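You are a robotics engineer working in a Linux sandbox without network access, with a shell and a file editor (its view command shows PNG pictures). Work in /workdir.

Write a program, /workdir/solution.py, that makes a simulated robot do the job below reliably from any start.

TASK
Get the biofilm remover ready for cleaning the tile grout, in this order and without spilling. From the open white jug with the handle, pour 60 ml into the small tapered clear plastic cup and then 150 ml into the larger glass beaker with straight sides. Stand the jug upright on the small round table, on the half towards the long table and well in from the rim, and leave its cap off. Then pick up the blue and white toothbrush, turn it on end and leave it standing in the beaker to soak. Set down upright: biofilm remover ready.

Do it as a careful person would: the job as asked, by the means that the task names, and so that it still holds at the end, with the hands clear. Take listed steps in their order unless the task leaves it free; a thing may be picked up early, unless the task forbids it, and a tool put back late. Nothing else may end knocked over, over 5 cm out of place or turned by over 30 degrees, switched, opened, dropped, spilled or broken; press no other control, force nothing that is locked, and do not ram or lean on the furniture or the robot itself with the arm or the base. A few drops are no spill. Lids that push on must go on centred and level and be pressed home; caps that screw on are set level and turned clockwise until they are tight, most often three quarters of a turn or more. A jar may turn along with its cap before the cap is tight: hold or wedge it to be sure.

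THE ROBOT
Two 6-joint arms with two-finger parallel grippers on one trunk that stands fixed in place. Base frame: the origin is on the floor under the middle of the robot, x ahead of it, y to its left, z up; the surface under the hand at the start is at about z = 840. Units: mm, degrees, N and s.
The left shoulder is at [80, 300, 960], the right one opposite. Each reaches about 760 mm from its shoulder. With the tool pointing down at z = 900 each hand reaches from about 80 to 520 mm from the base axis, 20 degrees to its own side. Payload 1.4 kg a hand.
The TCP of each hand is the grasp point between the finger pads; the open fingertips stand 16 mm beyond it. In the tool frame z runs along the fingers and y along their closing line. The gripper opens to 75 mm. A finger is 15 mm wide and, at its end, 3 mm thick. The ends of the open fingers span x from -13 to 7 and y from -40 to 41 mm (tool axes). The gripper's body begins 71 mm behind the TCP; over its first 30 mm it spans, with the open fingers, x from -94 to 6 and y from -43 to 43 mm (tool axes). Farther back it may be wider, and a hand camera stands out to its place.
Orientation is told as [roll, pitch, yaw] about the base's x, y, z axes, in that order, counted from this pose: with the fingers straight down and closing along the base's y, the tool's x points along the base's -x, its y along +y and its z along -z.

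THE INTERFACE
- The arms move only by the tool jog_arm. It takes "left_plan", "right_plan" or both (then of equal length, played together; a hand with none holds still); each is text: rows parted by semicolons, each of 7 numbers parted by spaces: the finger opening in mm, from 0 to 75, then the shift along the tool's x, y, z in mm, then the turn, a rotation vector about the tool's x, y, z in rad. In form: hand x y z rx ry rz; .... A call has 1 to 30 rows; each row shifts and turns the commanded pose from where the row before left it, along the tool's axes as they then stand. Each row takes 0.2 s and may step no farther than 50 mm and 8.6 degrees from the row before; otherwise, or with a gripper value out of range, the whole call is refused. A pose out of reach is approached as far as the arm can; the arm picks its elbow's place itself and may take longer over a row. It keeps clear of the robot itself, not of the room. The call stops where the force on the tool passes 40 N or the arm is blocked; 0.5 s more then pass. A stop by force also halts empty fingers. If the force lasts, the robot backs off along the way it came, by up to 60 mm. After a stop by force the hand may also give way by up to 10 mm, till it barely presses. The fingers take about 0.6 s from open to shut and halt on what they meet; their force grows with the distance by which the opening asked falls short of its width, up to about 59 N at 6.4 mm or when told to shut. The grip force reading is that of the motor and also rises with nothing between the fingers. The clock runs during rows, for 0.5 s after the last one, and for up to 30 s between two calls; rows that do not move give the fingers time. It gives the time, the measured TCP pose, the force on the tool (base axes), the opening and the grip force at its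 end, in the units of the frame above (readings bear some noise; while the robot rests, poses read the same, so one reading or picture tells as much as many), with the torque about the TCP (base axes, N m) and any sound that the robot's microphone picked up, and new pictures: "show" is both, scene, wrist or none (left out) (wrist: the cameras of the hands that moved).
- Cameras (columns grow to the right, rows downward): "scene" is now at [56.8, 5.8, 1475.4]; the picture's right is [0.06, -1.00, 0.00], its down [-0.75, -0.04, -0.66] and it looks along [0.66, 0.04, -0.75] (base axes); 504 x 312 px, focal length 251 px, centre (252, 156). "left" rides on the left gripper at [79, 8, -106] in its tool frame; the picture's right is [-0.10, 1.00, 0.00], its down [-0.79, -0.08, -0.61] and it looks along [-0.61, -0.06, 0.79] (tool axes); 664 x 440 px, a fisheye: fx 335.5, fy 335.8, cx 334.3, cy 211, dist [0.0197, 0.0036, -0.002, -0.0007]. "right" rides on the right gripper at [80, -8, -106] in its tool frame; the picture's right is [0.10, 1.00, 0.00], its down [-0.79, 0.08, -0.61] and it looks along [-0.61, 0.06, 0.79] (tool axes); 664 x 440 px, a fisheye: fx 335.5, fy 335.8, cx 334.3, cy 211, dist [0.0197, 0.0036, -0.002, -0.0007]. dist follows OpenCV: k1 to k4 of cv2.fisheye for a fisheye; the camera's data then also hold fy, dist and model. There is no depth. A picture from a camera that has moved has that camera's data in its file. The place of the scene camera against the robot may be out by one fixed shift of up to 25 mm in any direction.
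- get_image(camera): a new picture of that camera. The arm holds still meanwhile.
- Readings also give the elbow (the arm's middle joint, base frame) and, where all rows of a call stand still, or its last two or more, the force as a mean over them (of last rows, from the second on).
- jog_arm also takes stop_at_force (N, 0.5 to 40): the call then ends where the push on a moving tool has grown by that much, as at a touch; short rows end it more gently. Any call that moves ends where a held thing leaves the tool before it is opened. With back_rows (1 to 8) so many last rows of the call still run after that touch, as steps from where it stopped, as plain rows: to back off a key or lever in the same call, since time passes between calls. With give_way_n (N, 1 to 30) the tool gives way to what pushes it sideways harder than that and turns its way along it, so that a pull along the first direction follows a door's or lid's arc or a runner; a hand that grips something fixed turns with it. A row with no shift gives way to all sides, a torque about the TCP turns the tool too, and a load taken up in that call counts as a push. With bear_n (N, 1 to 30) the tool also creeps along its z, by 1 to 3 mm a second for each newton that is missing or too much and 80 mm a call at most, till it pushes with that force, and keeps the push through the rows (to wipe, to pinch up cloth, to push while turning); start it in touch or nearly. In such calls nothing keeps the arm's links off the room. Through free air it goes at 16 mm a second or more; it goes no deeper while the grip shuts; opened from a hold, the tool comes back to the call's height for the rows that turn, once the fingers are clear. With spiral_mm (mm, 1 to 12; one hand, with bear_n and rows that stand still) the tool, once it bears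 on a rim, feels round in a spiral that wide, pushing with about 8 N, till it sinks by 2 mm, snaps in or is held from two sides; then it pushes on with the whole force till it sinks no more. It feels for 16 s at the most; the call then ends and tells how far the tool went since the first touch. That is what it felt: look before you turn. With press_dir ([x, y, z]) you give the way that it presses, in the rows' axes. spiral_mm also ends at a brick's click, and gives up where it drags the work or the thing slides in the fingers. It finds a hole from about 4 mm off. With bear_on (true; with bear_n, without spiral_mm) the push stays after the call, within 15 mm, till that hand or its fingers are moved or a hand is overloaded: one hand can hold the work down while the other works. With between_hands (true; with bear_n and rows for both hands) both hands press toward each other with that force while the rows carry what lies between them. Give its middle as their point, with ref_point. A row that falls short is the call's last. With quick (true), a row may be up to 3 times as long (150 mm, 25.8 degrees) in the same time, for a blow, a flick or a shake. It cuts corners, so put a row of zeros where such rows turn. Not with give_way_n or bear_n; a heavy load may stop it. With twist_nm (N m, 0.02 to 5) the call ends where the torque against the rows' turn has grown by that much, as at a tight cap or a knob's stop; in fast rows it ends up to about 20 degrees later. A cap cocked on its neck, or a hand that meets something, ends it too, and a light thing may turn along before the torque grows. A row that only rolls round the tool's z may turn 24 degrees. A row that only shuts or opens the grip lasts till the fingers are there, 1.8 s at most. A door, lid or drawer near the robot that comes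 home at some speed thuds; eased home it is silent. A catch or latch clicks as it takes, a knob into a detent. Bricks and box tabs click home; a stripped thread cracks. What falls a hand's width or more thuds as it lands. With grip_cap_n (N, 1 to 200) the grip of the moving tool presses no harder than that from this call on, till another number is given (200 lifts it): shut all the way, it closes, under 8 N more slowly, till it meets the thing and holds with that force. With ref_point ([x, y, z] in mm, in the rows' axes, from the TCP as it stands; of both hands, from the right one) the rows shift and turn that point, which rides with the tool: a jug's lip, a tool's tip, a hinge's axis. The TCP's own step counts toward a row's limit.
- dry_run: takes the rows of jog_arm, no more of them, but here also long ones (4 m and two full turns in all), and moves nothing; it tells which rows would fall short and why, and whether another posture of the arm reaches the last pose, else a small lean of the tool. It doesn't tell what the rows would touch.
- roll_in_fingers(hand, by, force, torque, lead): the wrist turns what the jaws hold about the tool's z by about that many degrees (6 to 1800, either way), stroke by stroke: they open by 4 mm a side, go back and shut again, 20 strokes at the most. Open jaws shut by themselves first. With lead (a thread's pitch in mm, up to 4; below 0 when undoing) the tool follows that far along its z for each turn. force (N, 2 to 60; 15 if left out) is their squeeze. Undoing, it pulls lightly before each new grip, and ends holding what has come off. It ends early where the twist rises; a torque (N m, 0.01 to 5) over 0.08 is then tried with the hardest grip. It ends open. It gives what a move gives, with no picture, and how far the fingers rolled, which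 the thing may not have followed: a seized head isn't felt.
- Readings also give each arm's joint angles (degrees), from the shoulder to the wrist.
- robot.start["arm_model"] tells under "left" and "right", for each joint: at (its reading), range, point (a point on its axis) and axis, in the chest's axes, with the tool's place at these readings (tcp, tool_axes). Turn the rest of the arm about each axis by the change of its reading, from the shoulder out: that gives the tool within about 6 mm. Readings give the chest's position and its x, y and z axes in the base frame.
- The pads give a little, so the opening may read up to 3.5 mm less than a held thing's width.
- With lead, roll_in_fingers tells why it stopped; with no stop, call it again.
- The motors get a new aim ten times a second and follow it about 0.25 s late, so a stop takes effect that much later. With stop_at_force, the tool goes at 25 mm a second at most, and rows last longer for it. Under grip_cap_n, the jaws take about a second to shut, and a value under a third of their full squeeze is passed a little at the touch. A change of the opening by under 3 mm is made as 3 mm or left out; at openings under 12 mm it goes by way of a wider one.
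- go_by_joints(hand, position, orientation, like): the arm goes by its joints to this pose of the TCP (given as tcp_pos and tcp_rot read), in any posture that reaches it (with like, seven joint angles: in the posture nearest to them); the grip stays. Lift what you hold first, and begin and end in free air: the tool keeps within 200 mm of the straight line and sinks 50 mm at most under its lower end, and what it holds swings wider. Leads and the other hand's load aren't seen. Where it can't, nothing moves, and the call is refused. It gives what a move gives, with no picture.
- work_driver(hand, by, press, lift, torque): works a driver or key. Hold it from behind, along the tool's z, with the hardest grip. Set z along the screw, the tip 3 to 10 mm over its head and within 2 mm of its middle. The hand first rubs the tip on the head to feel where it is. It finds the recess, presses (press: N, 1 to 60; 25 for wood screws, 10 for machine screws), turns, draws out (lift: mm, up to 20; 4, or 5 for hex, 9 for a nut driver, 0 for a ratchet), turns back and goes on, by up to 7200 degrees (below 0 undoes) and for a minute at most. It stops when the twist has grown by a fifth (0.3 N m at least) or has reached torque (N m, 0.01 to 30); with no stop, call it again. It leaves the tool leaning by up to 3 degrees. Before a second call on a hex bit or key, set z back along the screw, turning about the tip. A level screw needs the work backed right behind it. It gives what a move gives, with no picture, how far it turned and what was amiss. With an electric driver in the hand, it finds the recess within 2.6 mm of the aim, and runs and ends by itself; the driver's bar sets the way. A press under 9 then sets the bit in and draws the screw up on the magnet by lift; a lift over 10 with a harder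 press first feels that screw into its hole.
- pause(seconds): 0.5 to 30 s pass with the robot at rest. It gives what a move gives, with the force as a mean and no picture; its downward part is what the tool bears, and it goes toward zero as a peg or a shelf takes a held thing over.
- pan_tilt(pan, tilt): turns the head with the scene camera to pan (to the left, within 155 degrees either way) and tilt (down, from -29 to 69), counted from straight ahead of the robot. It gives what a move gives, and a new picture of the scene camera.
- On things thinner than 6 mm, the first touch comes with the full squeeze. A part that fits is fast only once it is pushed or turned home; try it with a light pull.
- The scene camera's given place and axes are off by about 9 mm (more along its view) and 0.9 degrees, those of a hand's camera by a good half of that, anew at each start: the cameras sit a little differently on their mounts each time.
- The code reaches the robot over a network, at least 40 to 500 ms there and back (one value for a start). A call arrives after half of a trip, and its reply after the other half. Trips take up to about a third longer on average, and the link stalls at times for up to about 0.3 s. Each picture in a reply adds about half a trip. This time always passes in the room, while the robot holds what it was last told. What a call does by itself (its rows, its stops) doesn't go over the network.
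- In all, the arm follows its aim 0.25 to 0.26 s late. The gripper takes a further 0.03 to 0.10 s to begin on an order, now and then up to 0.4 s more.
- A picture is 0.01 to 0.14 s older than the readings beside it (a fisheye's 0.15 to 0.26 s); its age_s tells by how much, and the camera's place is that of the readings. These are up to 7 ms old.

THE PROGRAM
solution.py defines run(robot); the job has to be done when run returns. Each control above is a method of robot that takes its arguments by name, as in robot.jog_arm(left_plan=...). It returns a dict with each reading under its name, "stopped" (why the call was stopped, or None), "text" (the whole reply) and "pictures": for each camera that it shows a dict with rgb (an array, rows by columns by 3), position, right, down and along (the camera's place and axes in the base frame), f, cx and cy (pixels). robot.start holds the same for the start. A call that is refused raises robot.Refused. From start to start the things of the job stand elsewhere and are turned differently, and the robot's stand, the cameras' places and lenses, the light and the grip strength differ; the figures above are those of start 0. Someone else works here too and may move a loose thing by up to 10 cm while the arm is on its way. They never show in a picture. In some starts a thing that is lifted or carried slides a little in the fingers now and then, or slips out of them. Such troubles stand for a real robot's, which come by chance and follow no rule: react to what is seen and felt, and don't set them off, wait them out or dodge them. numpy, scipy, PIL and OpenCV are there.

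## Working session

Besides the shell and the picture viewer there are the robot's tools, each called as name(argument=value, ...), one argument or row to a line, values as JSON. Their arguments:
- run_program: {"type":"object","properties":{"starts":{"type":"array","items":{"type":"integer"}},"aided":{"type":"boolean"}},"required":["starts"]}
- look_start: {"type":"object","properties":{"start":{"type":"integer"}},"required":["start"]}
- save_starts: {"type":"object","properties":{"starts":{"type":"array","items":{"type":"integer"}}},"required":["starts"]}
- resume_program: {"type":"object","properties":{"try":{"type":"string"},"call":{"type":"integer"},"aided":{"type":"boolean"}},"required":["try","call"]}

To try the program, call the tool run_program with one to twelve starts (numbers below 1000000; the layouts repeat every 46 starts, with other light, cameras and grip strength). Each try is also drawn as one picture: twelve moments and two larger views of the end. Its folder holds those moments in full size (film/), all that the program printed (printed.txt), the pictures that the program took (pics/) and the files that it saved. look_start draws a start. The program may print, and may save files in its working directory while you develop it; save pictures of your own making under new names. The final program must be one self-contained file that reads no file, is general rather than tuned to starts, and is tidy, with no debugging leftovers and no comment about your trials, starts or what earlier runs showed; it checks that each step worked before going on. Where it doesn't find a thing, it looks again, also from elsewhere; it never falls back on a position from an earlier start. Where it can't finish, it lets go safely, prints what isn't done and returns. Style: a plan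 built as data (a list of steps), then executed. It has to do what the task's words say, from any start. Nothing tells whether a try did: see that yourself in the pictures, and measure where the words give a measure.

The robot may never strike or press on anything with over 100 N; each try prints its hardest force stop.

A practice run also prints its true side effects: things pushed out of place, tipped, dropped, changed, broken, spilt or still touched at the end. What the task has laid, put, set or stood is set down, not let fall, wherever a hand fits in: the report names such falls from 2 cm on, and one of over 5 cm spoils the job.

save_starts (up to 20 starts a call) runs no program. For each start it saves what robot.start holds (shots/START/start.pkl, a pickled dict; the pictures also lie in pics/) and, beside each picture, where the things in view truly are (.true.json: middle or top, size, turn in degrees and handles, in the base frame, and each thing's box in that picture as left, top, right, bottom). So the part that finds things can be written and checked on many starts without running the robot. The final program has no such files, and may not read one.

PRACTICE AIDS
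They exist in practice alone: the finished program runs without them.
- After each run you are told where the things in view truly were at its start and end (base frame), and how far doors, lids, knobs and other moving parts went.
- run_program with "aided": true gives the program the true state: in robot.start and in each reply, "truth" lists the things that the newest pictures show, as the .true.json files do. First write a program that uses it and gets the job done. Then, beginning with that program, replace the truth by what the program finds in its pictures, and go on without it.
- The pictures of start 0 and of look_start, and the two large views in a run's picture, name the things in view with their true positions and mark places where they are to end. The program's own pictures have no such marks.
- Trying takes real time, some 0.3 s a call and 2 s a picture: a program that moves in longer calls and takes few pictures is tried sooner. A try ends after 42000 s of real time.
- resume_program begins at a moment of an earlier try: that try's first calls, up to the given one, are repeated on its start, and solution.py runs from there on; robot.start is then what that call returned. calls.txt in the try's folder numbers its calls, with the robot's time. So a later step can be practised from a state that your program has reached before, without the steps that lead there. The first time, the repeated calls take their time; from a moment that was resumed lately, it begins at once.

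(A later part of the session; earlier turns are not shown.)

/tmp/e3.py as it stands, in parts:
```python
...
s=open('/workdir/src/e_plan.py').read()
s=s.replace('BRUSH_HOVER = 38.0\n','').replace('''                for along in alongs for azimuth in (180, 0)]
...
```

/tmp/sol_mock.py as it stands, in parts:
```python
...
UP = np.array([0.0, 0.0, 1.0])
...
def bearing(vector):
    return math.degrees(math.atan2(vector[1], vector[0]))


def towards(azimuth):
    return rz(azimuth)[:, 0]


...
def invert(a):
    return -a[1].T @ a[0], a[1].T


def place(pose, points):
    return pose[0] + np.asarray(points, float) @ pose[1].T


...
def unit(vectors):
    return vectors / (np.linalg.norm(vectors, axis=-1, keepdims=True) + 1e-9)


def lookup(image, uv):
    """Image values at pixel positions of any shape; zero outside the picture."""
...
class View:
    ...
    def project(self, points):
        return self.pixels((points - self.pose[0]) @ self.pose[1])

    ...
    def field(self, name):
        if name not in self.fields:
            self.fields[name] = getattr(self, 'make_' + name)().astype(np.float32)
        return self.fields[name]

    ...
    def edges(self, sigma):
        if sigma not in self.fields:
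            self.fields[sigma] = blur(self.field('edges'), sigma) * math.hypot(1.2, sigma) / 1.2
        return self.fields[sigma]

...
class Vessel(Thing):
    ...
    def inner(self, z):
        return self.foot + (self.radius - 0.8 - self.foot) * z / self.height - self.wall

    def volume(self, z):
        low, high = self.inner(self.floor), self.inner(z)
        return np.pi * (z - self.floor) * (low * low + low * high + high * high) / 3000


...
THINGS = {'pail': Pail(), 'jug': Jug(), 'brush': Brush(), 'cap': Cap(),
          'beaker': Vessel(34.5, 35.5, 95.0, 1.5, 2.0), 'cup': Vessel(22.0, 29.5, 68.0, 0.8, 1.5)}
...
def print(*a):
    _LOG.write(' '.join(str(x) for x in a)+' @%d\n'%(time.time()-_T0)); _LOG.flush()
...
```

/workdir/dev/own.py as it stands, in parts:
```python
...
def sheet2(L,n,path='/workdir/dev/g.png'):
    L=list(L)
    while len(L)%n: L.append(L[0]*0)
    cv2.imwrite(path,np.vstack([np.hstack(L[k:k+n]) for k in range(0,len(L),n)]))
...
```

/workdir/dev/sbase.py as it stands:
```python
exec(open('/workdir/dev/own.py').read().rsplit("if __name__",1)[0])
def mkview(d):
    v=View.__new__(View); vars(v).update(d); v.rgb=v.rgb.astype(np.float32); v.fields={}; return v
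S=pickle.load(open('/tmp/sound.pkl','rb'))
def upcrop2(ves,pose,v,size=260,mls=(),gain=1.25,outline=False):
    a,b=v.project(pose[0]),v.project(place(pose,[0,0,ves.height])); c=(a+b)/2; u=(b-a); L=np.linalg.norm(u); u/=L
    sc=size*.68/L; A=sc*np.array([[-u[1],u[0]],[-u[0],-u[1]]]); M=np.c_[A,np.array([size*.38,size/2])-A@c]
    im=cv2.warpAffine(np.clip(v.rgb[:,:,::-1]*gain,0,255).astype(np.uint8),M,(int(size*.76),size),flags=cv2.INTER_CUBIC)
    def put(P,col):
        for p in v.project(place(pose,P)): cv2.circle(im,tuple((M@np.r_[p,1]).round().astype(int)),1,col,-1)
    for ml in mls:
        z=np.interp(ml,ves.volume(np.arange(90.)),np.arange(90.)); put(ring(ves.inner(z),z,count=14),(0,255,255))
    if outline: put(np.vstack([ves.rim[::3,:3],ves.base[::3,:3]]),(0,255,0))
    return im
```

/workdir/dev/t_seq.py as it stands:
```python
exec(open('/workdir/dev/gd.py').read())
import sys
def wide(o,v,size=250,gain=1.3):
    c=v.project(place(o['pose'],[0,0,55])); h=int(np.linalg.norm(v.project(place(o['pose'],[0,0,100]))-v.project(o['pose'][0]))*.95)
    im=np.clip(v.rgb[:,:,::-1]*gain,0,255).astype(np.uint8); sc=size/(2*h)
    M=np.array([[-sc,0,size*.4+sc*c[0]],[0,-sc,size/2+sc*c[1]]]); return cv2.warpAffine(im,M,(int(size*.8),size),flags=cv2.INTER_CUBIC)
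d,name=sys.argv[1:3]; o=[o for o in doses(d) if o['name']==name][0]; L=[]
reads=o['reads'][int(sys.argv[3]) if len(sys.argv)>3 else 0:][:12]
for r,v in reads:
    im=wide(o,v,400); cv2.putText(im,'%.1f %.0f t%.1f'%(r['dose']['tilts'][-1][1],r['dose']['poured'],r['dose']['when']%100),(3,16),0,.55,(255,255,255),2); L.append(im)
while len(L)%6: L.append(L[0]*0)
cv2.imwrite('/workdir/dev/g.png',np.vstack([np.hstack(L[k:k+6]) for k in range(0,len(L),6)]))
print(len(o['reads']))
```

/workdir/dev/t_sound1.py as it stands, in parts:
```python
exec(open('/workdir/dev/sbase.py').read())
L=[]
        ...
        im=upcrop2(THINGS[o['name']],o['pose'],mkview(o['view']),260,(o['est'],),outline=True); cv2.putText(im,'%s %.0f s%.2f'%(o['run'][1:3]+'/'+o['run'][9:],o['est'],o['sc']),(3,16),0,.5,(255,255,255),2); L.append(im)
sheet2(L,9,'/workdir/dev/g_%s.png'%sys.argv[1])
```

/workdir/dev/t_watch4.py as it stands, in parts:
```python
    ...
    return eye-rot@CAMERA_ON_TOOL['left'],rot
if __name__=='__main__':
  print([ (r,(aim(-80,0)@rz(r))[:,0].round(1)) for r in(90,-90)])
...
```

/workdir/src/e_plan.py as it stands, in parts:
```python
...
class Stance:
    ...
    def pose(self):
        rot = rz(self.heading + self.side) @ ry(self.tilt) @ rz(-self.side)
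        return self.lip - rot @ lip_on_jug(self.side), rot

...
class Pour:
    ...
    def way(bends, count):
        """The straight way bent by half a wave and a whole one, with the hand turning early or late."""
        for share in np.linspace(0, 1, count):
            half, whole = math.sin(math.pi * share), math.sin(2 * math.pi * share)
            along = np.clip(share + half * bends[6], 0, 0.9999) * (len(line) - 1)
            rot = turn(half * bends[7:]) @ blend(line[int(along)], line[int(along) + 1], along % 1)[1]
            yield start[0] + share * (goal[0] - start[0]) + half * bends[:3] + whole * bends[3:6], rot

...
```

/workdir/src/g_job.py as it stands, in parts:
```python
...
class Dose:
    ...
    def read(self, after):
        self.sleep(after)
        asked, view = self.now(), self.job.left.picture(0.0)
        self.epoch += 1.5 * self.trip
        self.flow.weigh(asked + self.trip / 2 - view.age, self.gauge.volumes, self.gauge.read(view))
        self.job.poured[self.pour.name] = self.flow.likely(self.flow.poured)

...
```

View /workdir/dev/g_cup.png

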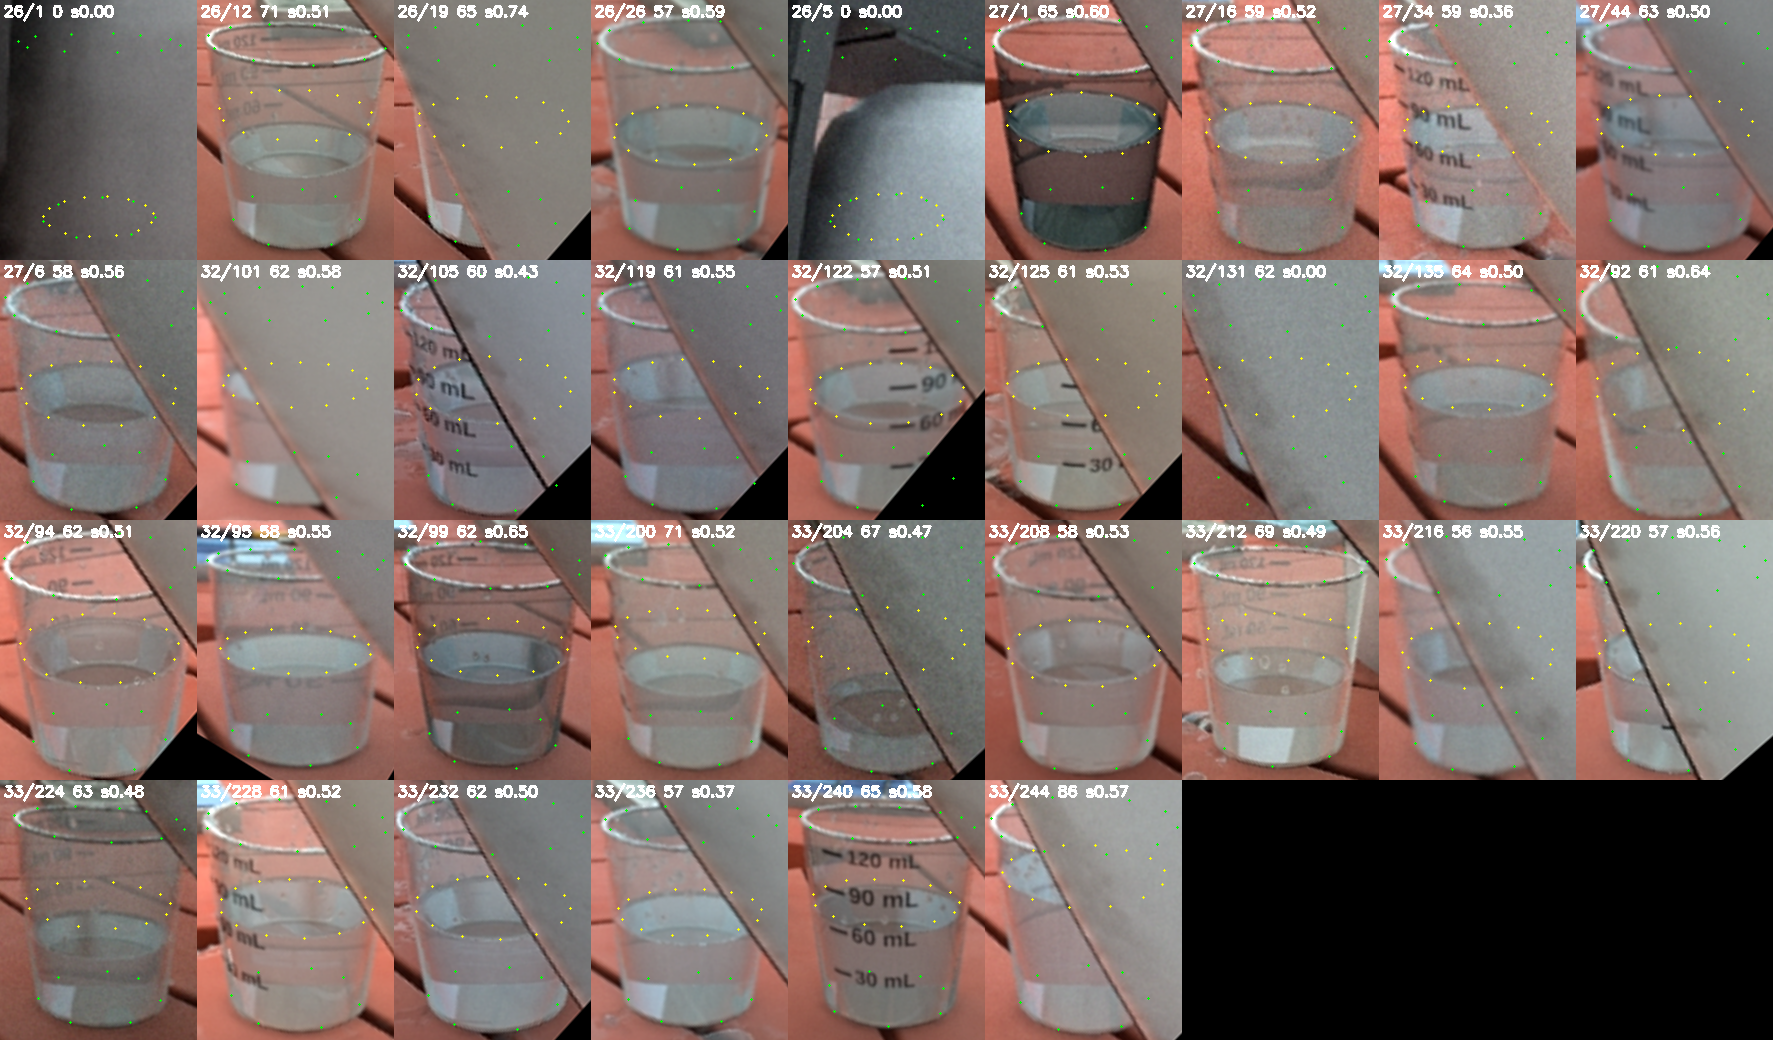

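```bash
cd /workdir; cat > dev/t_sound2.py <<'E'
exec(open('/workdir/dev/sbase.py').read())
def profile(view,vessel,pose):
    eye=place(invert(pose),view.pose[0]); levels=np.arange(vessel.floor+6,0.85*vessel.height,.25); high=levels[:,None,None]
    def arc(az,dz=0): return view.project(place(pose,vessel.inner(high)*np.array([towards(bearing(eye)+a) for a in az])+(high+dz)*UP))
    out=[]
    far,near=180+np.arange(-66,67,4),np.arange(-58,59,4)
    for az in (far,near):
        uv=arc(az); way=unit(arc(az+1)-uv); e=lookup(view.edges(1.0),uv); op=lookup(view.open,uv)>.9
        sc=e[...,0]*(way[...,1]**2-way[...,0]**2)-e[...,1]*2*way[...,0]*way[...,1]
        out.append((sc*op).sum(1)/(op.sum(1)+3))
    light=np.log(view.field('smooth')+4); red=light[...,0]-light[...,1:].mean(-1)
    up,dn=(np.mean([lookup(red,arc(far,s*k)) for k in (1.2,2.4,3.6)],0) for s in (1,-1)); op=(lookup(view.open,arc(far,3.6))>.9)
    out.append(((up-dn)*op).sum(1)/(op.sum(1)+3))
    return vessel.volume(levels),out,op.mean(1)
if __name__=='__main__':
  L=[]
  for o in S:
    if o['name']==sys.argv[1] and o['sc']>0:
        v=mkview(o['view']); ves=THINGS[o['name']]; vol,(f,n,r),op=profile(v,ves,o['pose']); tot=f+n+r*6; k=tot.argmax()
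        other=tot[np.abs(np.arange(len(vol))-k)>14].max()
        print(o['run'],'est %.0f -> %.1f  tot %.2f next %.2f | far %.2f near %.2f red %.3f open %.2f | red-only %.0f'%(o['est'],vol[k],tot[k],other,f[k],n[k],r[k],op[k],vol[r.argmax()]))
        im=upcrop2(ves,o['pose'],v,260,(vol[k],)); cv2.putText(im,'%s %.0f>%.0f'%(o['run'][1:3]+'/'+o['run'][9:],o['est'],vol[k]),(3,16),0,.5,(255,255,255),2); L.append(im)
  sheet2(L,8,'/workdir/dev/g_%s.png'%sys.argv[1])
E
python3 dev/t_sound2.py cup; python3 dev/t_sound2.py beaker
```

```text
026_start12 est 71 -> 45.0  tot 2.04 next 0.76 | far 0.63 near 0.59 red 0.137 open 1.00 | red-only 45
026_start19 est 65 -> 21.0  tot 0.38 next 0.11 | far 0.02 near 0.43 red -0.011 open 0.03 | red-only 27
026_start26 est 57 -> 54.8  tot 2.20 next 1.00 | far 0.66 near 0.64 red 0.150 open 1.00 | red-only 57
027_start1 est 65 -> 66.5  tot 3.21 next 1.18 | far 0.56 near 0.61 red 0.339 open 1.00 | red-only 65
027_start16 est 59 -> 57.7  tot 2.31 next 0.70 | far 0.57 near 0.60 red 0.189 open 1.00 | red-only 58
027_start34 est 59 -> 56.7  tot 1.17 next 0.33 | far 0.18 near 0.15 red 0.139 open 0.74 | red-only 57
027_start44 est 63 -> 62.0  tot 1.56 next 0.69 | far 0.30 near 0.41 red 0.141 open 0.59 | red-only 64
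027_start6 est 58 -> 58.2  tot 1.52 next 0.70 | far 0.49 near 0.29 red 0.122 open 0.65 | red-only 55
032_start101 est 62 -> 62.0  tot 1.17 next 0.25 | far 0.27 near 0.43 red 0.079 open 0.06 | red-only 64
032_start105 est 60 -> 59.1  tot 1.23 next 0.30 | far 0.13 near 0.22 red 0.146 open 0.38 | red-only 59
032_start119 est 61 -> 67.5  tot 1.75 next 0.67 | far 0.51 near 0.45 red 0.132 open 0.32 | red-only 66
032_start122 est 57 -> 57.7  tot 2.08 next 1.01 | far 0.48 near 0.54 red 0.175 open 0.97 | red-only 60
032_start125 est 61 -> 59.6  tot 1.88 next 0.52 | far 0.59 near 0.43 red 0.144 open 0.29 | red-only 61
032_start135 est 64 -> 57.7  tot 2.62 next 0.85 | far 0.76 near 0.67 red 0.199 open 1.00 | red-only 59
032_start92 est 61 -> 55.3  tot 1.29 next 0.19 | far 0.37 near 0.19 red 0.122 open 0.32 | red-only 55
032_start94 est 62 -> 60.1  tot 1.72 next 0.70 | far 0.42 near 0.58 red 0.120 open 1.00 | red-only 59
032_start95 est 58 -> 54.8  tot 2.62 next 1.23 | far 0.80 near 0.78 red 0.174 open 1.00 | red-only 56
032_start99 est 62 -> 54.8  tot 2.42 next 1.30 | far 0.40 near 0.61 red 0.236 open 1.00 | red-only 52
033_start200 est 71 -> 43.7  tot 2.39 next 0.66 | far 0.70 near 0.69 red 0.166 open 1.00 | red-only 45
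033_start204 est 67 -> 21.0  tot 1.58 next 0.29 | far 0.41 near 0.61 red 0.093 open 0.53 | red-only 20
033_start208 est 58 -> 60.1  tot 1.58 next 0.69 | far 0.55 near 0.44 red 0.097 open 0.82 | red-only 58
033_start212 est 69 -> 43.7  tot 1.58 next 0.70 | far 0.54 near 0.44 red 0.101 open 1.00 | red-only 42
033_start216 est 56 -> 56.2  tot 1.44 next 0.38 | far 0.49 near 0.29 red 0.110 open 0.26 | red-only 54
033_start220 est 57 -> 54.8  tot 1.02 next 0.15 | far -0.00 near 0.28 red 0.124 open 0.15 | red-only 55
033_start224 est 63 -> 40.5  tot 1.97 next 0.57 | far 0.47 near 0.46 red 0.172 open 1.00 | red-only 41
033_start228 est 61 -> 60.6  tot 1.91 next 0.78 | far 0.41 near 0.46 red 0.172 open 0.88 | red-only 61
033_start232 est 62 -> 62.5  tot 1.57 next 0.85 | far 0.46 near 0.56 red 0.093 open 0.44 | red-only 60
033_start236 est 57 -> 51.0  tot 1.61 next 0.61 | far 0.60 near 0.38 red 0.103 open 1.00 | red-only 53
033_start240 est 65 -> 59.6  tot 1.73 next 0.83 | far 0.45 near 0.31 red 0.162 open 1.00 | red-only 60
033_start244 est 86 -> 86.1  tot 1.29 next 0.46 | far 0.28 near 0.57 red 0.073 open 0.15 | red-only 103
026_start19 est 349 -> 132.1  tot 2.27 next 1.00 | far 0.65 near 0.38 red 0.208 open 1.00 | red-only 136
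026_start26 est 232 -> 151.0  tot 2.09 next 1.33 | far 0.58 near 0.27 red 0.205 open 0.44 | red-only 154
027_start1 est 146 -> 138.1  tot 4.24 next 1.78 | far 0.56 near 0.70 red 0.497 open 1.00 | red-only 137
027_start16 est 143 -> 143.3  tot 3.12 next 1.04 | far 0.75 near 0.40 red 0.328 open 1.00 | red-only 145
027_start34 est 143 -> 139.0  tot 3.62 next 1.64 | far 0.76 near 0.59 red 0.378 open 1.00 | red-only 142
027_start44 est 146 -> 144.1  tot 3.39 next 1.19 | far 0.76 near 0.53 red 0.349 open 1.00 | red-only 146
027_start6 est 145 -> 140.7  tot 3.62 next 0.48 | far 0.79 near 0.53 red 0.383 open 1.00 | red-only 142
032_start101 est 145 -> 143.3  tot 3.19 next 0.65 | far 0.71 near 0.72 red 0.292 open 0.88 | red-only 144
032_start105 est 149 -> 151.0  tot 3.26 next 0.71 | far 0.70 near 0.49 red 0.346 open 1.00 | red-only 151
032_start119 est 148 -> 153.6  tot 2.61 next 0.72 | far 0.68 near 0.15 red 0.296 open 0.76 | red-only 154
032_start122 est 152 -> 153.6  tot 3.38 next 0.90 | far 0.69 near 0.46 red 0.374 open 1.00 | red-only 154
032_start125 est 153 -> 155.3  tot 2.53 next 0.62 | far 0.55 near 0.53 red 0.240 open 1.00 | red-only 156
032_start131 est 156 -> 156.2  tot 3.25 next 0.73 | far 0.68 near 0.34 red 0.371 open 0.62 | red-only 156
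032_start135 est 153 -> 150.1  tot 3.34 next 0.98 | far 0.70 near 0.72 red 0.321 open 1.00 | red-only 151
032_start92 est 150 -> 151.0  tot 3.84 next 1.74 | far 0.82 near 0.84 red 0.364 open 1.00 | red-only 153
032_start94 est 152 -> 144.1  tot 3.74 next 1.20 | far 0.75 near 0.69 red 0.383 open 1.00 | red-only 146
032_start95 est 141 -> 117.5  tot 3.04 next 2.59 | far 0.67 near 0.67 red 0.285 open 0.59 | red-only 269
032_start99 est 151 -> 149.3  tot 3.33 next 0.80 | far 0.54 near 0.68 red 0.351 open 0.82 | red-only 149
033_start200 est 147 -> 142.4  tot 3.54 next 1.09 | far 0.78 near 0.82 red 0.322 open 1.00 | red-only 146
033_start204 est 154 -> 153.6  tot 2.27 next 0.67 | far 0.46 near 0.54 red 0.212 open 1.00 | red-only 154
033_start208 est 150 -> 141.5  tot 2.83 next 1.65 | far 0.72 near 0.15 red 0.327 open 1.00 | red-only 142
033_start212 est 151 -> 151.0  tot 3.23 next 1.56 | far 0.79 near 0.61 red 0.305 open 1.00 | red-only 156
033_start216 est 149 -> 147.6  tot 2.95 next 0.83 | far 0.58 near 0.62 red 0.292 open 1.00 | red-only 150
033_start220 est 143 -> 139.0  tot 2.27 next 0.70 | far 0.64 near 0.44 red 0.200 open 1.00 | red-only 139
033_start224 est 149 -> 147.6  tot 3.27 next 1.08 | far 0.78 near 0.77 red 0.285 open 1.00 | red-only 152
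033_start228 est 150 -> 151.9  tot 3.34 next 0.75 | far 0.70 near 0.60 red 0.340 open 1.00 | red-only 154
033_start232 est 151 -> 148.4  tot 2.70 next 1.18 | far 0.55 near 0.58 red 0.262 open 0.71 | red-only 149
033_start236 est 153 -> 151.0  tot 3.66 next 0.90 | far 0.77 near 0.68 red 0.368 open 1.00 | red-only 153
033_start240 est 152 -> 151.0  tot 2.79 next 1.02 | far 0.65 near 0.68 red 0.243 open 1.00 | red-only 152
033_start244 est 147 -> 147.6  tot 2.57 next 0.86 | far 0.70 near -0.07 red 0.323 open 1.00 | red-only 148
```

View /workdir/dev/g_cup.png

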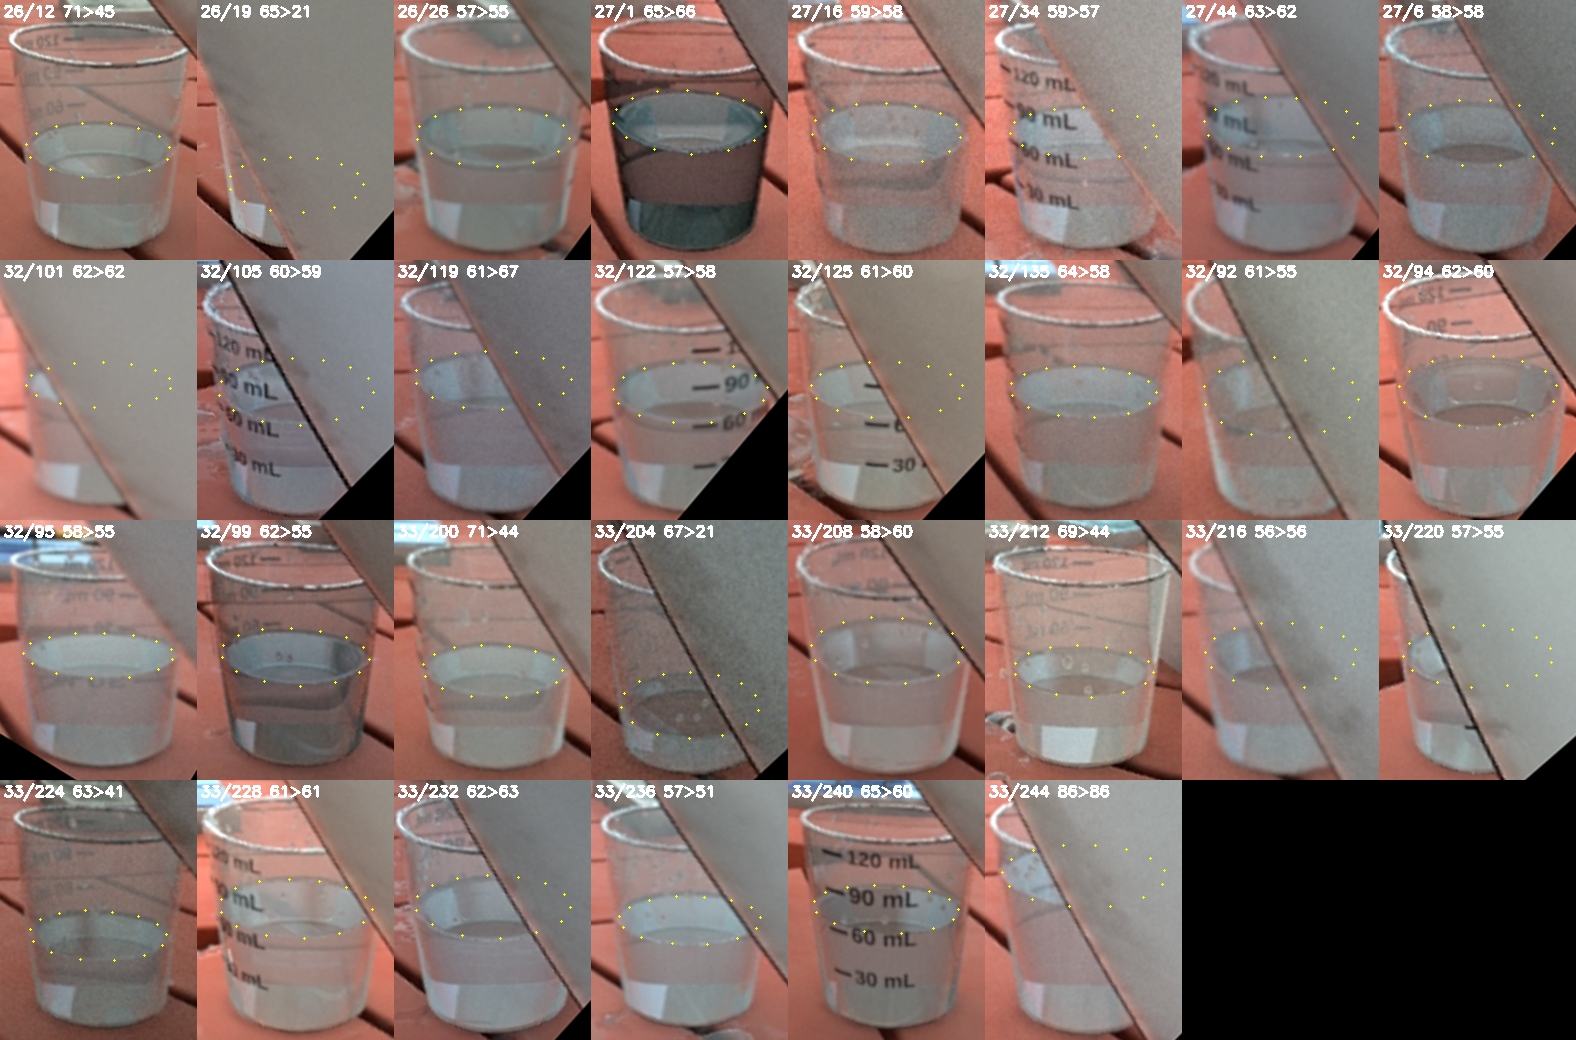

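View /workdir/dev/g_beaker.png

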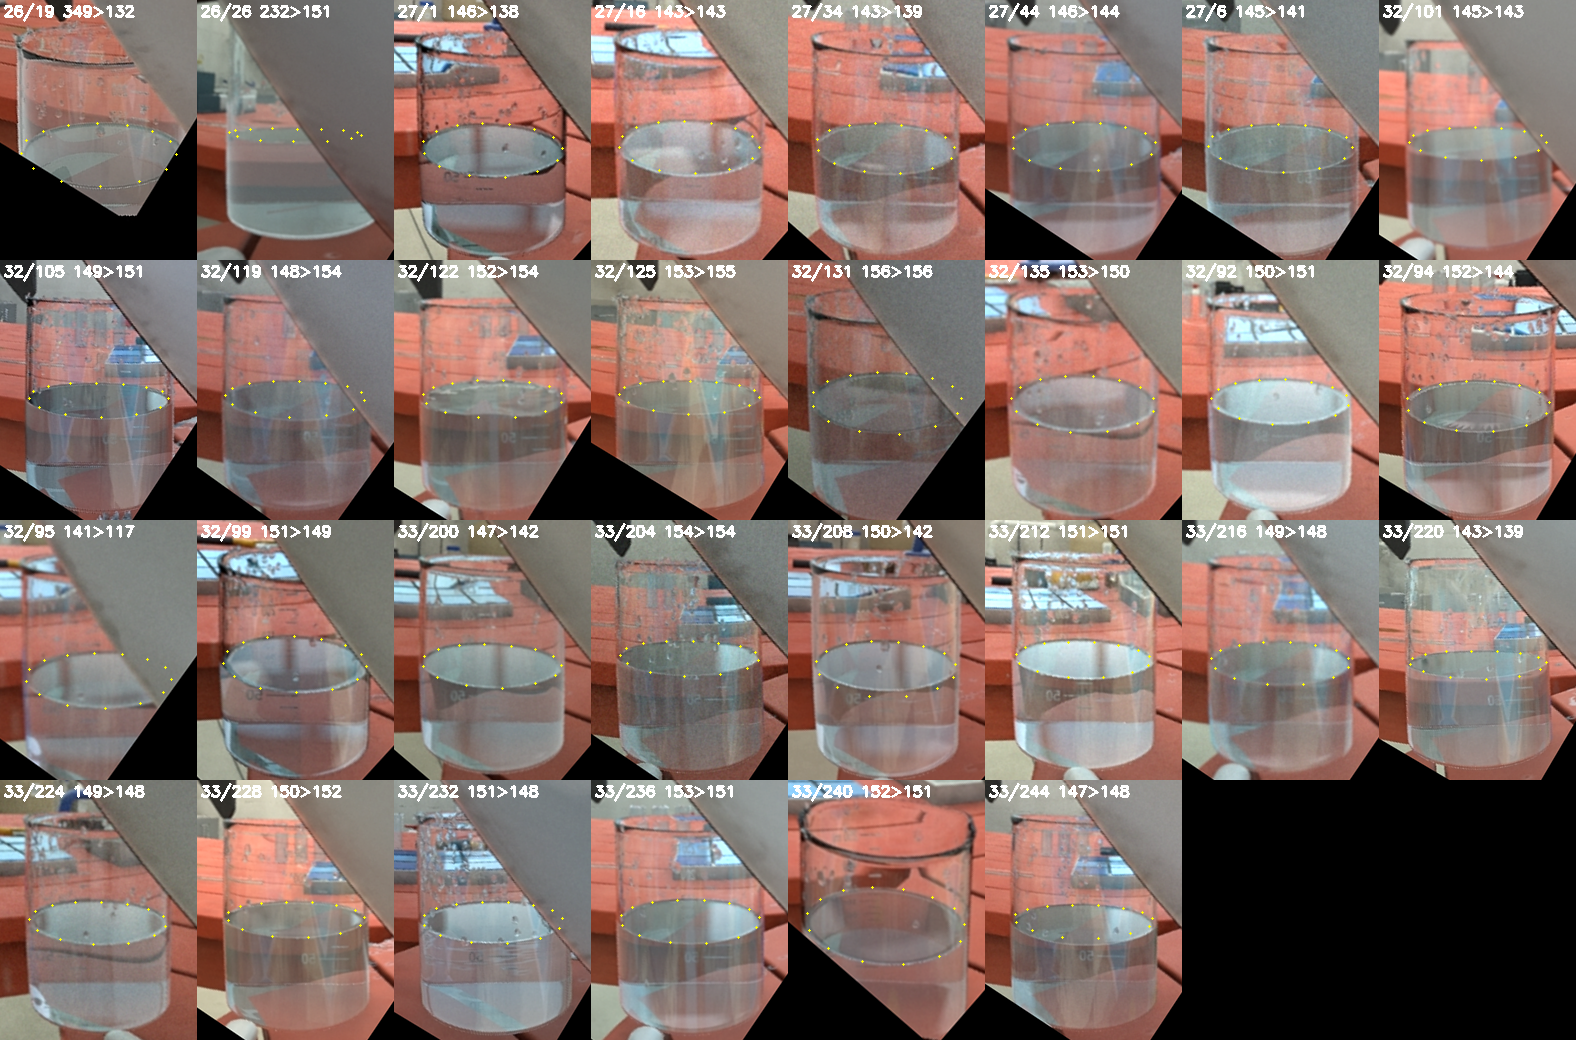

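```bash
cd /workdir; cp -r src bak/src_ctx16a; cat dev/mock2.py; cat dev/hooks.py | head -80; sed -n 560,711p src/g_job.py
```

```text
"""kinematic stand-in with things attached to the hand; catches exceptions and endless loops"""
import sys,pickle,json,copy,importlib.util,os,glob
sys.path.insert(0,'/workdir/dev')
exec(open('/workdir/src/a_kin.py').read())
def rpy(r): return rz(r[2])@ry(r[1])@rx(r[0])@FINGERS_DOWN
class Refused(Exception): pass
class Mock:
    Refused=Refused
    def __init__(s,st):
        s.start=pickle.load(open(f'/workdir/shots/{st}/start.pkl','rb')); th={}
        for c in ['scene','left','right']:
            for t in json.load(open(f'/workdir/shots/{st}/pics/000_{c}.true.json'))['things']: th.setdefault(t['name'],t)
        b=th['lab beaker']['centre']; th.setdefault('jug cap',dict(name='jug cap',centre=[b[0]-27,b[1]-329,851],yaw=0,tilt=0))
        s.start['truth']=list(th.values()); s.d=copy.deepcopy(s.start); s.th={t['name']:t for t in s.d['truth']}; s.held=None; s.path=[]; s.keep=[]; s.table=(on_table(b)+[72,-228,0],rz(45))
        s.cmd={h:(np.array(s.d[h+'_tcp_pos']),rpy(s.d[h+'_tcp_rot'])) for h in('left','right')}; s.open={'left':75,'right':75}
        s.P={n:(np.array(s.th[n]['centre']),rz(s.th[n]['yaw'])) for n in('biofilm remover jug','toothbrush')}
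    def out(s,cam=None):
        for h in s.cmd:
            p=s.cmd[h]; w=s.open[h]
            if h=='right':
                if w<5 and not s.held:
                    n=min(s.P,key=lambda n:np.linalg.norm(s.P[n][0]-p[0])-60*(n[0]=='b')*(p[0][2]>900)+200*(n[0]=='b')*(p[0][2]<900)); s.held=(n,compose(invert(p),s.P[n]),14 if n[0]=='t' else 34 if p[0][2]>1000 else 60)
                if w>=5: s.held=None
                if s.held:
                    n,rel,w=s.held
                    if w==60:
                        q0=q=joints(h,p)[0]
                        for _ in range(6): q=q0+9*give(h,q,place(rel,[0,0,-43]))
                        lo,hi=0,1
                        for k in np.linspace(1,0,41):
                            p=chain(h,q0+k*(q-q0))[0]
                            if place(compose(p,rel),[0,0,-98])[2]>839: break
                    c,R=s.P[n]=compose(p,rel)
                    s.th[n].update(centre=list(c),handles=[list(c+R@[28.5,0,84])],yaw=bearing(R[:,0]),tilt=math.degrees(math.acos(min(1,R[2,2]))))
            s.d[h+'_tcp_pos']=[round(float(x),1) for x in p[0]]; s.d[h+'_tcp_rot']=angles_of(p[1]); s.d[h+'_width']=w; s.d[h+'_finger_force']=59*bool(s.held)
        s.d['time_s']+=1; r=dict(s.d); r['stopped']=None; r['pictures']={}
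        if cam:
            pic=dict(s.start['pictures'][cam])
            if cam!='scene':
                t0=(np.array(s.start[cam+'_tcp_pos']),rpy(s.start[cam+'_tcp_rot'])); t=(np.array(s.d[cam+'_tcp_pos']),rpy(s.d[cam+'_tcp_rot']))
                c=compose(t,compose(invert(t0),(np.array(pic['position']),np.array([pic['right'],pic['down'],pic['along']]).T)))
                pic.update(position=c[0],right=c[1][:,0],down=c[1][:,1],along=c[1][:,2],rgb=np.full_like(pic['rgb'],90))
            r['pictures'][cam]=pic
        return r
    def jog_arm(s,left_plan=None,right_plan=None,**k):
        for h,pl in (('left',left_plan),('right',right_plan)):
            if not pl: continue
            rows=pl.split(';'); assert len(rows)<=30
            for row in rows:
                v=np.array(row.split(),float); assert np.linalg.norm(v[1:4])<=50 and np.linalg.norm(v[4:])<=0.1501,row
                s.cmd[h]=compose(s.cmd[h],(v[1:4],turn(np.degrees(v[4:])))); s.open[h]=v[0]
                if h=='right' and s.held and s.held[0][0]=='t': s.path.append((id(s.held),compose(s.cmd[h],s.held[1])[0])); s.keep.append(s.held)
                if ease(h,s.cmd[h])<-1: print('MOCK out of reach',h,s.cmd[h][0].round(),joints(h,s.cmd[h]))
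        return s.out('left' if k.get('show') else None)
    def go_by_joints(s,hand,position,orientation,**k):
        s.cmd[hand]=(np.array(position),rpy(orientation)); return s.out()
    def pause(s,**k): return s.out()
    def get_image(s,camera): return {k:v for k,v in s.out(camera).items() if k in('stopped','truth','pictures')}
    def pan_tilt(s,**k): return s.out('scene')
if __name__=='__main__':
  for st in sys.argv[1:]:
    os.makedirs('/tmp/mock'+st,exist_ok=True); os.chdir('/tmp/mock'+st)
    sp=importlib.util.spec_from_file_location('sol','/workdir/solution.py'); m=importlib.util.module_from_spec(sp); sp.loader.exec_module(m)
    mk=Mock(int(st)); m.run(mk); t=open('log.txt').read(); ids=list(dict.fromkeys(i for i,_ in mk.path)); txt=''
    for i in ids:
        P=np.array([p for j,p in mk.path if j==i]); P=P[np.r_[True,np.linalg.norm(np.diff(P,axis=0),axis=1)>9]]; txt+=' | '+' '.join('%d'%x for x in m.inside(mk.table,P)[::2])+' h%d'%(P[:,2].max()-840)
    print(st,txt,t[t.index('## EXC'):][-700:] if '## EXC' in t else 'OK '+t.split('\n')[-3][:4])


# ======================= development hooks (never in the final program)
import os, sys, time, pickle, threading, traceback
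_wd=threading.Timer(WATCHDOG,lambda: os._exit(3)); _wd.daemon=True; _wd.start()
_T0=time.time(); _LOG=open('log.txt','w'); _REC=[]
np.set_printoptions(precision=1,suppress=True,linewidth=200)
def print(*a):
    _LOG.write(' '.join(str(x) for x in a)+' @%d\n'%(time.time()-_T0)); _LOG.flush()
TRUE=dict(pail=None,jug='biofilm remover jug',beaker='lab beaker',cup='dosing cup',brush='toothbrush',cap='jug cap')
class Spy:
    def __init__(s,robot):
        s._r=robot; s.start=robot.start; s.Refused=robot.Refused; s.n=0; s.truth={}; s.seen={}; s.eat(robot.start); s.job=None; pickle.dump(robot.start,open('start.pkl','wb'))
    def eat(s,r):
        for t in r.get('truth') or []: s.truth[t['name']]=t; s.seen[t['name']]=s.n
    def __getattr__(s,name):
        f=getattr(s._r,name)
        def call(**k):
            s.n+=1
            assert s.n<1500
            try: r=f(**k)
            except s.Refused as e:
                _REC.append(dict(n=s.n,call=name,args=k,refused=str(e),stack=[])); print('%3d REFUSED'%s.n,name,e,k if name!='jog_arm' else ''); raise
            s.eat(r); s.last=r
            st=[x.name for x in traceback.extract_stack()[:-1] if x.name not in('<module>','call','run','_run')][-5:]
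            rec={kk:v for kk,v in r.items() if kk not in('pictures','text')}; rec.update(n=s.n,call=name,args=k,stack=st,real=time.time()-_T0)
            j=s.job
            if j is not None: rec.update(places=dict(j.places),table=j.table,fix={a.hand:(a.offset,a.twist) for a in(j.left,j.right)},grip=j.load and j.load.grip,brush_grip=j.brush_grip,tag=getattr(j,'tag',None))
            _REC.append(rec)
            if s.n%4==0: s.dump()
            h=k.get('hand') or k.get('camera') or ('left' if 'left_plan' in k else 'right'); h=h if h!='scene' else 'right'
            if 'time_s' not in r: print('%3d %s %s'%(s.n,name,k),'/'.join(st[-4:])); return r
            print('%3d t=%.1f %s %s'%(s.n,r['time_s'],name,h),'/'.join(st[-3:]),r[h+'_tcp_pos'],'w',r[h+'_width'],'F',r[h+'_force'],('STOPPED '+str(r['stopped'])) if r.get('stopped') else '')
            return r
        return call
    def dump(s): pickle.dump(_REC,open('rec.pkl','wb'))
def true_pose(spy,name):
    if name=='pail': return on_table(np.array(spy.truth['pail handle']['pivot'])),rz(0)
    t=spy.truth[TRUE[name]]
    return on_table(t['centre']),rz(t['yaw']+180*(name=='jug'))
def true_jug(spy,R0):
    t=spy.truth[TRUE['jug']]; c=np.array(t['centre']); hv=np.array(t['handles'][0])-c
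    def res(w):
        R=turn(w)@R0
        return np.r_[R@[-28.5,0,84]-hv,1.5*wrap(bearing(-R[:,0])-t['yaw']),1.5*(math.degrees(math.acos(min(1,R[2,2])))-t['tilt'])]
    R=turn(least_squares(res,np.zeros(3)+1e-2).x)@R0
    return c-R@[0,0,98],R
_init=Job.__init__
def _init2(s,robot): _init(s,robot); robot.job=s
Job.__init__=_init2
_move=Load.move
def _move2(s,jug,borne=1.0):
    try: return _move(s,jug,borne)
    finally:
        p=s.pose; print('      load err',p[0]-jug[0],turn_of(p[1]@jug[1].T),'dq',joints('right',s.arm.read)[0]-joints('right',s.arm.as_read(compose(jug,s.grip)))[0],'borne',borne)
Load.move=_move2
_run=run
def run(robot):
    spy=Spy(robot)
    try: _run(spy)
    except BaseException: print('## EXC',traceback.format_exc())
    finally: spy.dump(); print('## END')
            self.see('brush', radial(self.places['brush'][0]), 260, 48)
            brush, posts = self.places['brush'], self.posts('brush')
            if (grip := first_grip(brush, UPENDING_GRIPS, posts, 8)) is not None:
                if self.grasp_brush(grip, most):
                    return
            elif (grip := first_grip(brush, MOVING_GRIPS, posts, 10)) is not None:
                if self.grasp_brush(grip, most):
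                    self.lay_brush()
            elif first_grip(brush, UPENDING_GRIPS + MOVING_GRIPS, self.posts('brush', 'jug'), 10) is not None:
                self.stand_jug()
            else:
                raise Trouble('the toothbrush is out of reach')
        raise Trouble('the toothbrush could not be picked up')

    def sight_brush(self, views):
        """Corrects the right arm's pose by where pictures from two sides show the held toothbrush."""
        if not 7 < self.right.width < 22:
            raise Dropped()
        brush = self.held_brush()
        seen, value = locate(views, HeldBrush(), brush, np.zeros(3), 13.0, 3.0)
        if value > HeldBrush.sure:
            self.right.correct(compose(seen, self.brush_grip))

    def poise_brush(self):
        """Holds the toothbrush head down over the beaker; returns the azimuth along which the hand points."""
        for _ in range(3):
            beaker = self.places['beaker'][0]
            azimuth = plan_dip(beaker, self.brush_grip, self.posts())
            pose = compose(dipped(beaker, azimuth, 128), self.brush_grip)
            busy = [shifted(pose, -low * UP - back * towards(azimuth)) for low in (0, 125) for back in (0, 95)]
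            sides = azimuth + 143, azimuth + 78
            self.watch('beaker', busy, sides[0], 300)
            if np.linalg.norm(self.places['beaker'][0] - beaker) < 15:
                self.carry_brush(shifted(pose, 12 * UP))
                self.right.follow([pose], 15)
                self.right.settle(pose)
                views = [self.watch('beaker', busy, side, 300) for side in sides]
            if np.linalg.norm(self.places['beaker'][0] - beaker) < 15:
                self.sight_brush(views)
                return azimuth
        raise Trouble('the beaker does not stay in its place')

    def brush_stands(self):
        """Whether one hand's camera or the other's sees the toothbrush's blue grip over the beaker."""
        poses = [head_down(self.places['beaker'][0] - out * towards(azimuth) + 3 * UP, azimuth, lean)
                 for azimuth in range(0, 360, 3) for out, lean in ((28, 32), (28, 28), (14, 25), (0, 18))]
        grips = np.array([place(pose, along_brush(-66, -20, 4)) for pose in poses])
        for arm in (self.left, self.right):
            view = arm.picture()
            blue = blur(view.field('blue'), 1.5)
            aside = 14 * unit(np.cross(grips[:, -1] - grips[:, 0], grips[:, 0] - view.pose[0]))[:, None]
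            along, *sides = (lookup(blue, view.project(grips + side * aside)).mean(1) for side in (0, -1, 1))
            if np.max(along - np.maximum(*sides)) > 0.15:
                return True
        return False

    def soak_brush(self):
        self.take_brush()
        arm, grip, azimuth = self.right, self.brush_grip, self.poise_brush()
        high, low, lowest, leaning = (compose(dipped(self.places['beaker'][0], azimuth, *dip), grip)
                                      for dip in ((114, 0), (50, 0), (12, 2), (1, 8)))
        for pose in (high, low):
            arm.shift([pose])
            arm.settle(pose)
        arm.shift([lowest, leaning], 8)
        self.brush_grip = None
        arm.grip(BRUSH_OPENING + 12)
        arm.shift([shifted(leaning, up * UP - back * towards(azimuth)) for back, up in ((10, 14), (95, 20))])
        if not self.brush_stands():
            raise Trouble('the toothbrush does not stand in the beaker')

    # ------------------------------------------------------------ the end, and setbacks

    def park(self):
        for arm in (self.right, self.left):
            self.travel(arm, PARK[arm.hand])

    def let_go(self):
        """Takes the hand away from what has slipped out of it."""
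        arm = self.right
        arm.wait(1.0)
        arm.command = arm.read
        if self.load:
            self.places['jug'] = (on_table(place(self.last_seen, JUG_MASS_CENTRE)), rz(heading_of(self.last_seen)))
            arm.grip(WIDE_OPEN)
            arm.follow([shifted(arm.pose, 20 * UP - 100 * unit(arm.pose[1][:, 2] * [1, 1, 0]))], 15)
        self.load, self.brush_grip = None, None

    def put_down(self):
        """Sets down whatever the right hand holds: in a free place, or else where it is."""
        try:
            if self.load:
                if self.stance(self.side).tilt > 15:
                    self.straighten(self.stance(self.side))
                self.stand_jug()
            elif self.brush_grip is not None:
                self.lay_brush()
        except Dropped:
            self.let_go()
        except Trouble:
            if self.load:
                jug = beside(self.stance(self.side)).pose()
                self.lower_jug(jug)
                self.release_jug(jug)
            elif self.brush_grip is not None:
                self.lower_brush()

    def attempt(self, step, arguments):
        """Does a step; after a slip or other trouble it frees the hand, looks over the table and tries again."""
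        troubles = 0
        for retry in range(6):
            try:
                if retry:
                    self.survey()
                return step(self, *arguments)
            except Dropped:
                self.let_go()
            except Trouble:
                troubles += 1
                self.put_down()
                if troubles > 2:
                    raise
        raise Trouble('things keep slipping from the hand')


# Views of the small table: the hand, the point of the table that it looks at and the azimuth it looks along.
SURVEY = [('left', 60, 110, -60), ('left', 60, 110, -25), ('right', 0, 0, 25), ('left', 0, 0, -45), ('right', 0, 0, 55)]

PLAN = [
    ('look over the table', Job.survey, ()),
    ('pick up the jug', Job.take_jug, ()),
    ('pour 60 ml into the cup', Job.pour, ('cup', 60.0)),
    ('pour 150 ml into the beaker', Job.pour, ('beaker', 150.0)),
    ('stand the jug on the small table', Job.stand_jug, ()),
    ('pick up the toothbrush', Job.take_brush, ()),
    ('stand the toothbrush in the beaker', Job.soak_brush, ()),
    ('take the hands clear', Job.park, ()),
]


def run(robot):
    job = Job(robot)
    for index, (words, step, arguments) in enumerate(PLAN):
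        try:
            job.attempt(step, arguments)
        except (Trouble, Dropped, robot.Refused) as trouble:
            print('Stopped: %s. Not done: %s.' % (trouble, '; '.join(words for words, _, _ in PLAN[index:])))
            with contextlib.suppress(Trouble, Dropped, robot.Refused):
                job.put_down()
                job.park()
            return
    print('Biofilm remover ready: about %(cup).0f ml in the cup, %(beaker).0f ml in the beaker.' % job.poured)
```

```bash
cd /workdir; python3 dev/t_seq.py 032_start95 beaker 3; grep -E '## (READ|TIP|WATCH|PLAN|DROP|TROU)' runs/032_start95/log.txt | sed -E 's/.*## //; s/ cpu.*//' | awk '/WATCH beaker/{f=1} f{print}' | cut -c1-130 | head -50; cat dev/aid2.py | head -60
```

```text
14
WATCH beaker az 114 dist 303 high 143
PLAN beaker side 85 heading -13 lip z 121 onset 76.7 grip [-15.5  -6.6 136.2]
TIP 70.7 got 70.0 trip 0.19 true 69.2 lip ahead/aside/z [  3.9   1.3 118.8]
READ t 302.47 tilt 70.0 best 0 (1.10) poured 0.0 [0 0] stream 0.0 onset 76.0 k 1.14
TIP 74.0 got 74.9 trip 0.19 true 74.3 lip ahead/aside/z [  3.1   0.8 116.9]
READ t 303.89 tilt 74.9 best 0 (1.10) poured 0.0 [0 0] stream 0.0 onset 76.5 k 1.13
TIP 78.9 got 78.9 trip 0.19 true 78.2 lip ahead/aside/z [  4.2  -0.5 120.7]
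READ t 305.19 tilt 78.9 best 22 (0.73) poured 8.8 [2 18] stream 20.6 onset 74.1 k 1.21
READ t 305.60 tilt 78.9 best 10 (0.58) poured 11.6 [5 20] stream 13.8 onset 74.7 k 1.13
TIP 80.9 got 81.2 trip 0.19 true 81.1 lip ahead/aside/z [  4.3   0.3 114.4]
READ t 306.69 tilt 81.2 best 62 (0.98) poured 52.1 [30 64] stream 37.2 onset 73.8 k 1.29
READ t 307.07 tilt 81.2 best 67 (0.84) poured 68.1 [58 75] stream 32.6 onset 73.6 k 1.35
READ t 307.44 tilt 81.2 best 55 (0.67) poured 65.6 [52 83] stream 25.1 onset 73.9 k 1.23
TIP 82.3 got 82.4 trip 0.19 true 82.1 lip ahead/aside/z [  2.6  -2.1 120.6]
READ t 308.49 tilt 82.4 best 77 (0.75) poured 78.5 [73 88] stream 25.6 onset 74.2 k 1.14
READ t 308.88 tilt 82.4 best 86 (0.84) poured 86.4 [82 92] stream 22.2 onset 74.2 k 1.13
TIP 83.4 got 83.4 trip 0.19 true 83.1 lip ahead/aside/z [  3.8  -2.4 119.3]
READ t 309.98 tilt 83.4 best 120 (0.74) poured 115.4 [108 121] stream 24.9 onset 74.4 k 1.13
READ t 310.38 tilt 83.4 best 129 (0.84) poured 126.5 [121 131] stream 22.2 onset 74.5 k 1.13
TIP 73.4 got 73.1 trip 0.19 true 73.0 lip ahead/aside/z [  4.5   0.6 120.6]
READ t 312.53 tilt 73.1 best 141 (0.67) poured 143.5 [138 150] stream 0.0 onset 74.3 k 1.19
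READ t 313.24 tilt 73.1 best 141 (0.67) poured 142.0 [138 147] stream 0.0 onset 74.3 k 1.20
READ t 313.88 tilt 73.1 best 139 (0.71) poured 141.4 [138 145] stream 0.0 onset 74.3 k 1.19
WATCH beaker az 177 dist 306 high 118
DROPPED @5874
DROPPED @5976
DROPPED @6149
WATCH beaker az 174 dist 310 high 172
WATCH beaker az 175 dist 304 high 167
WATCH beaker az 127 dist 318 high 218
# perception replaced by truth: for the mock only
def _find(s,name,views,radius=None): s.places[name]=true_pose(s.robot,name); return True
def _find_table(v): return (true_pose(SPY[0],'beaker')[0]+[72,-228,0],rz(45)),1.0
SPY=[]; _i3=Job.__init__
def _init3(s,robot): _i3(s,robot); SPY.append(robot)
Job.__init__=_init3; Job.find=_find; find_table=_find_table
match_level=lambda v,p:(v.pose,0.0); register=lambda *a:(0.0,0.0); time.sleep=lambda x:None
Job.close_look=lambda s,*a: True
Gauge.is_gone=lambda s,v: False
nudge=lambda v,t,p,d:(p,1.0); locate=lambda v,t,p,*a:(p,1.0)
Job.brush_stands=lambda s: True
def _dose(s,pour,gauge,amount):
    d=Dose(s,pour,gauge,amount); d.sleep=lambda x:None; d.read(0); d.tip(pour.onset+2); d.tip(pour.onset+8); d.tip(pour.onset-3); s.poured[pour.name]=amount; d.onset()
Job.dose=_dose
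```

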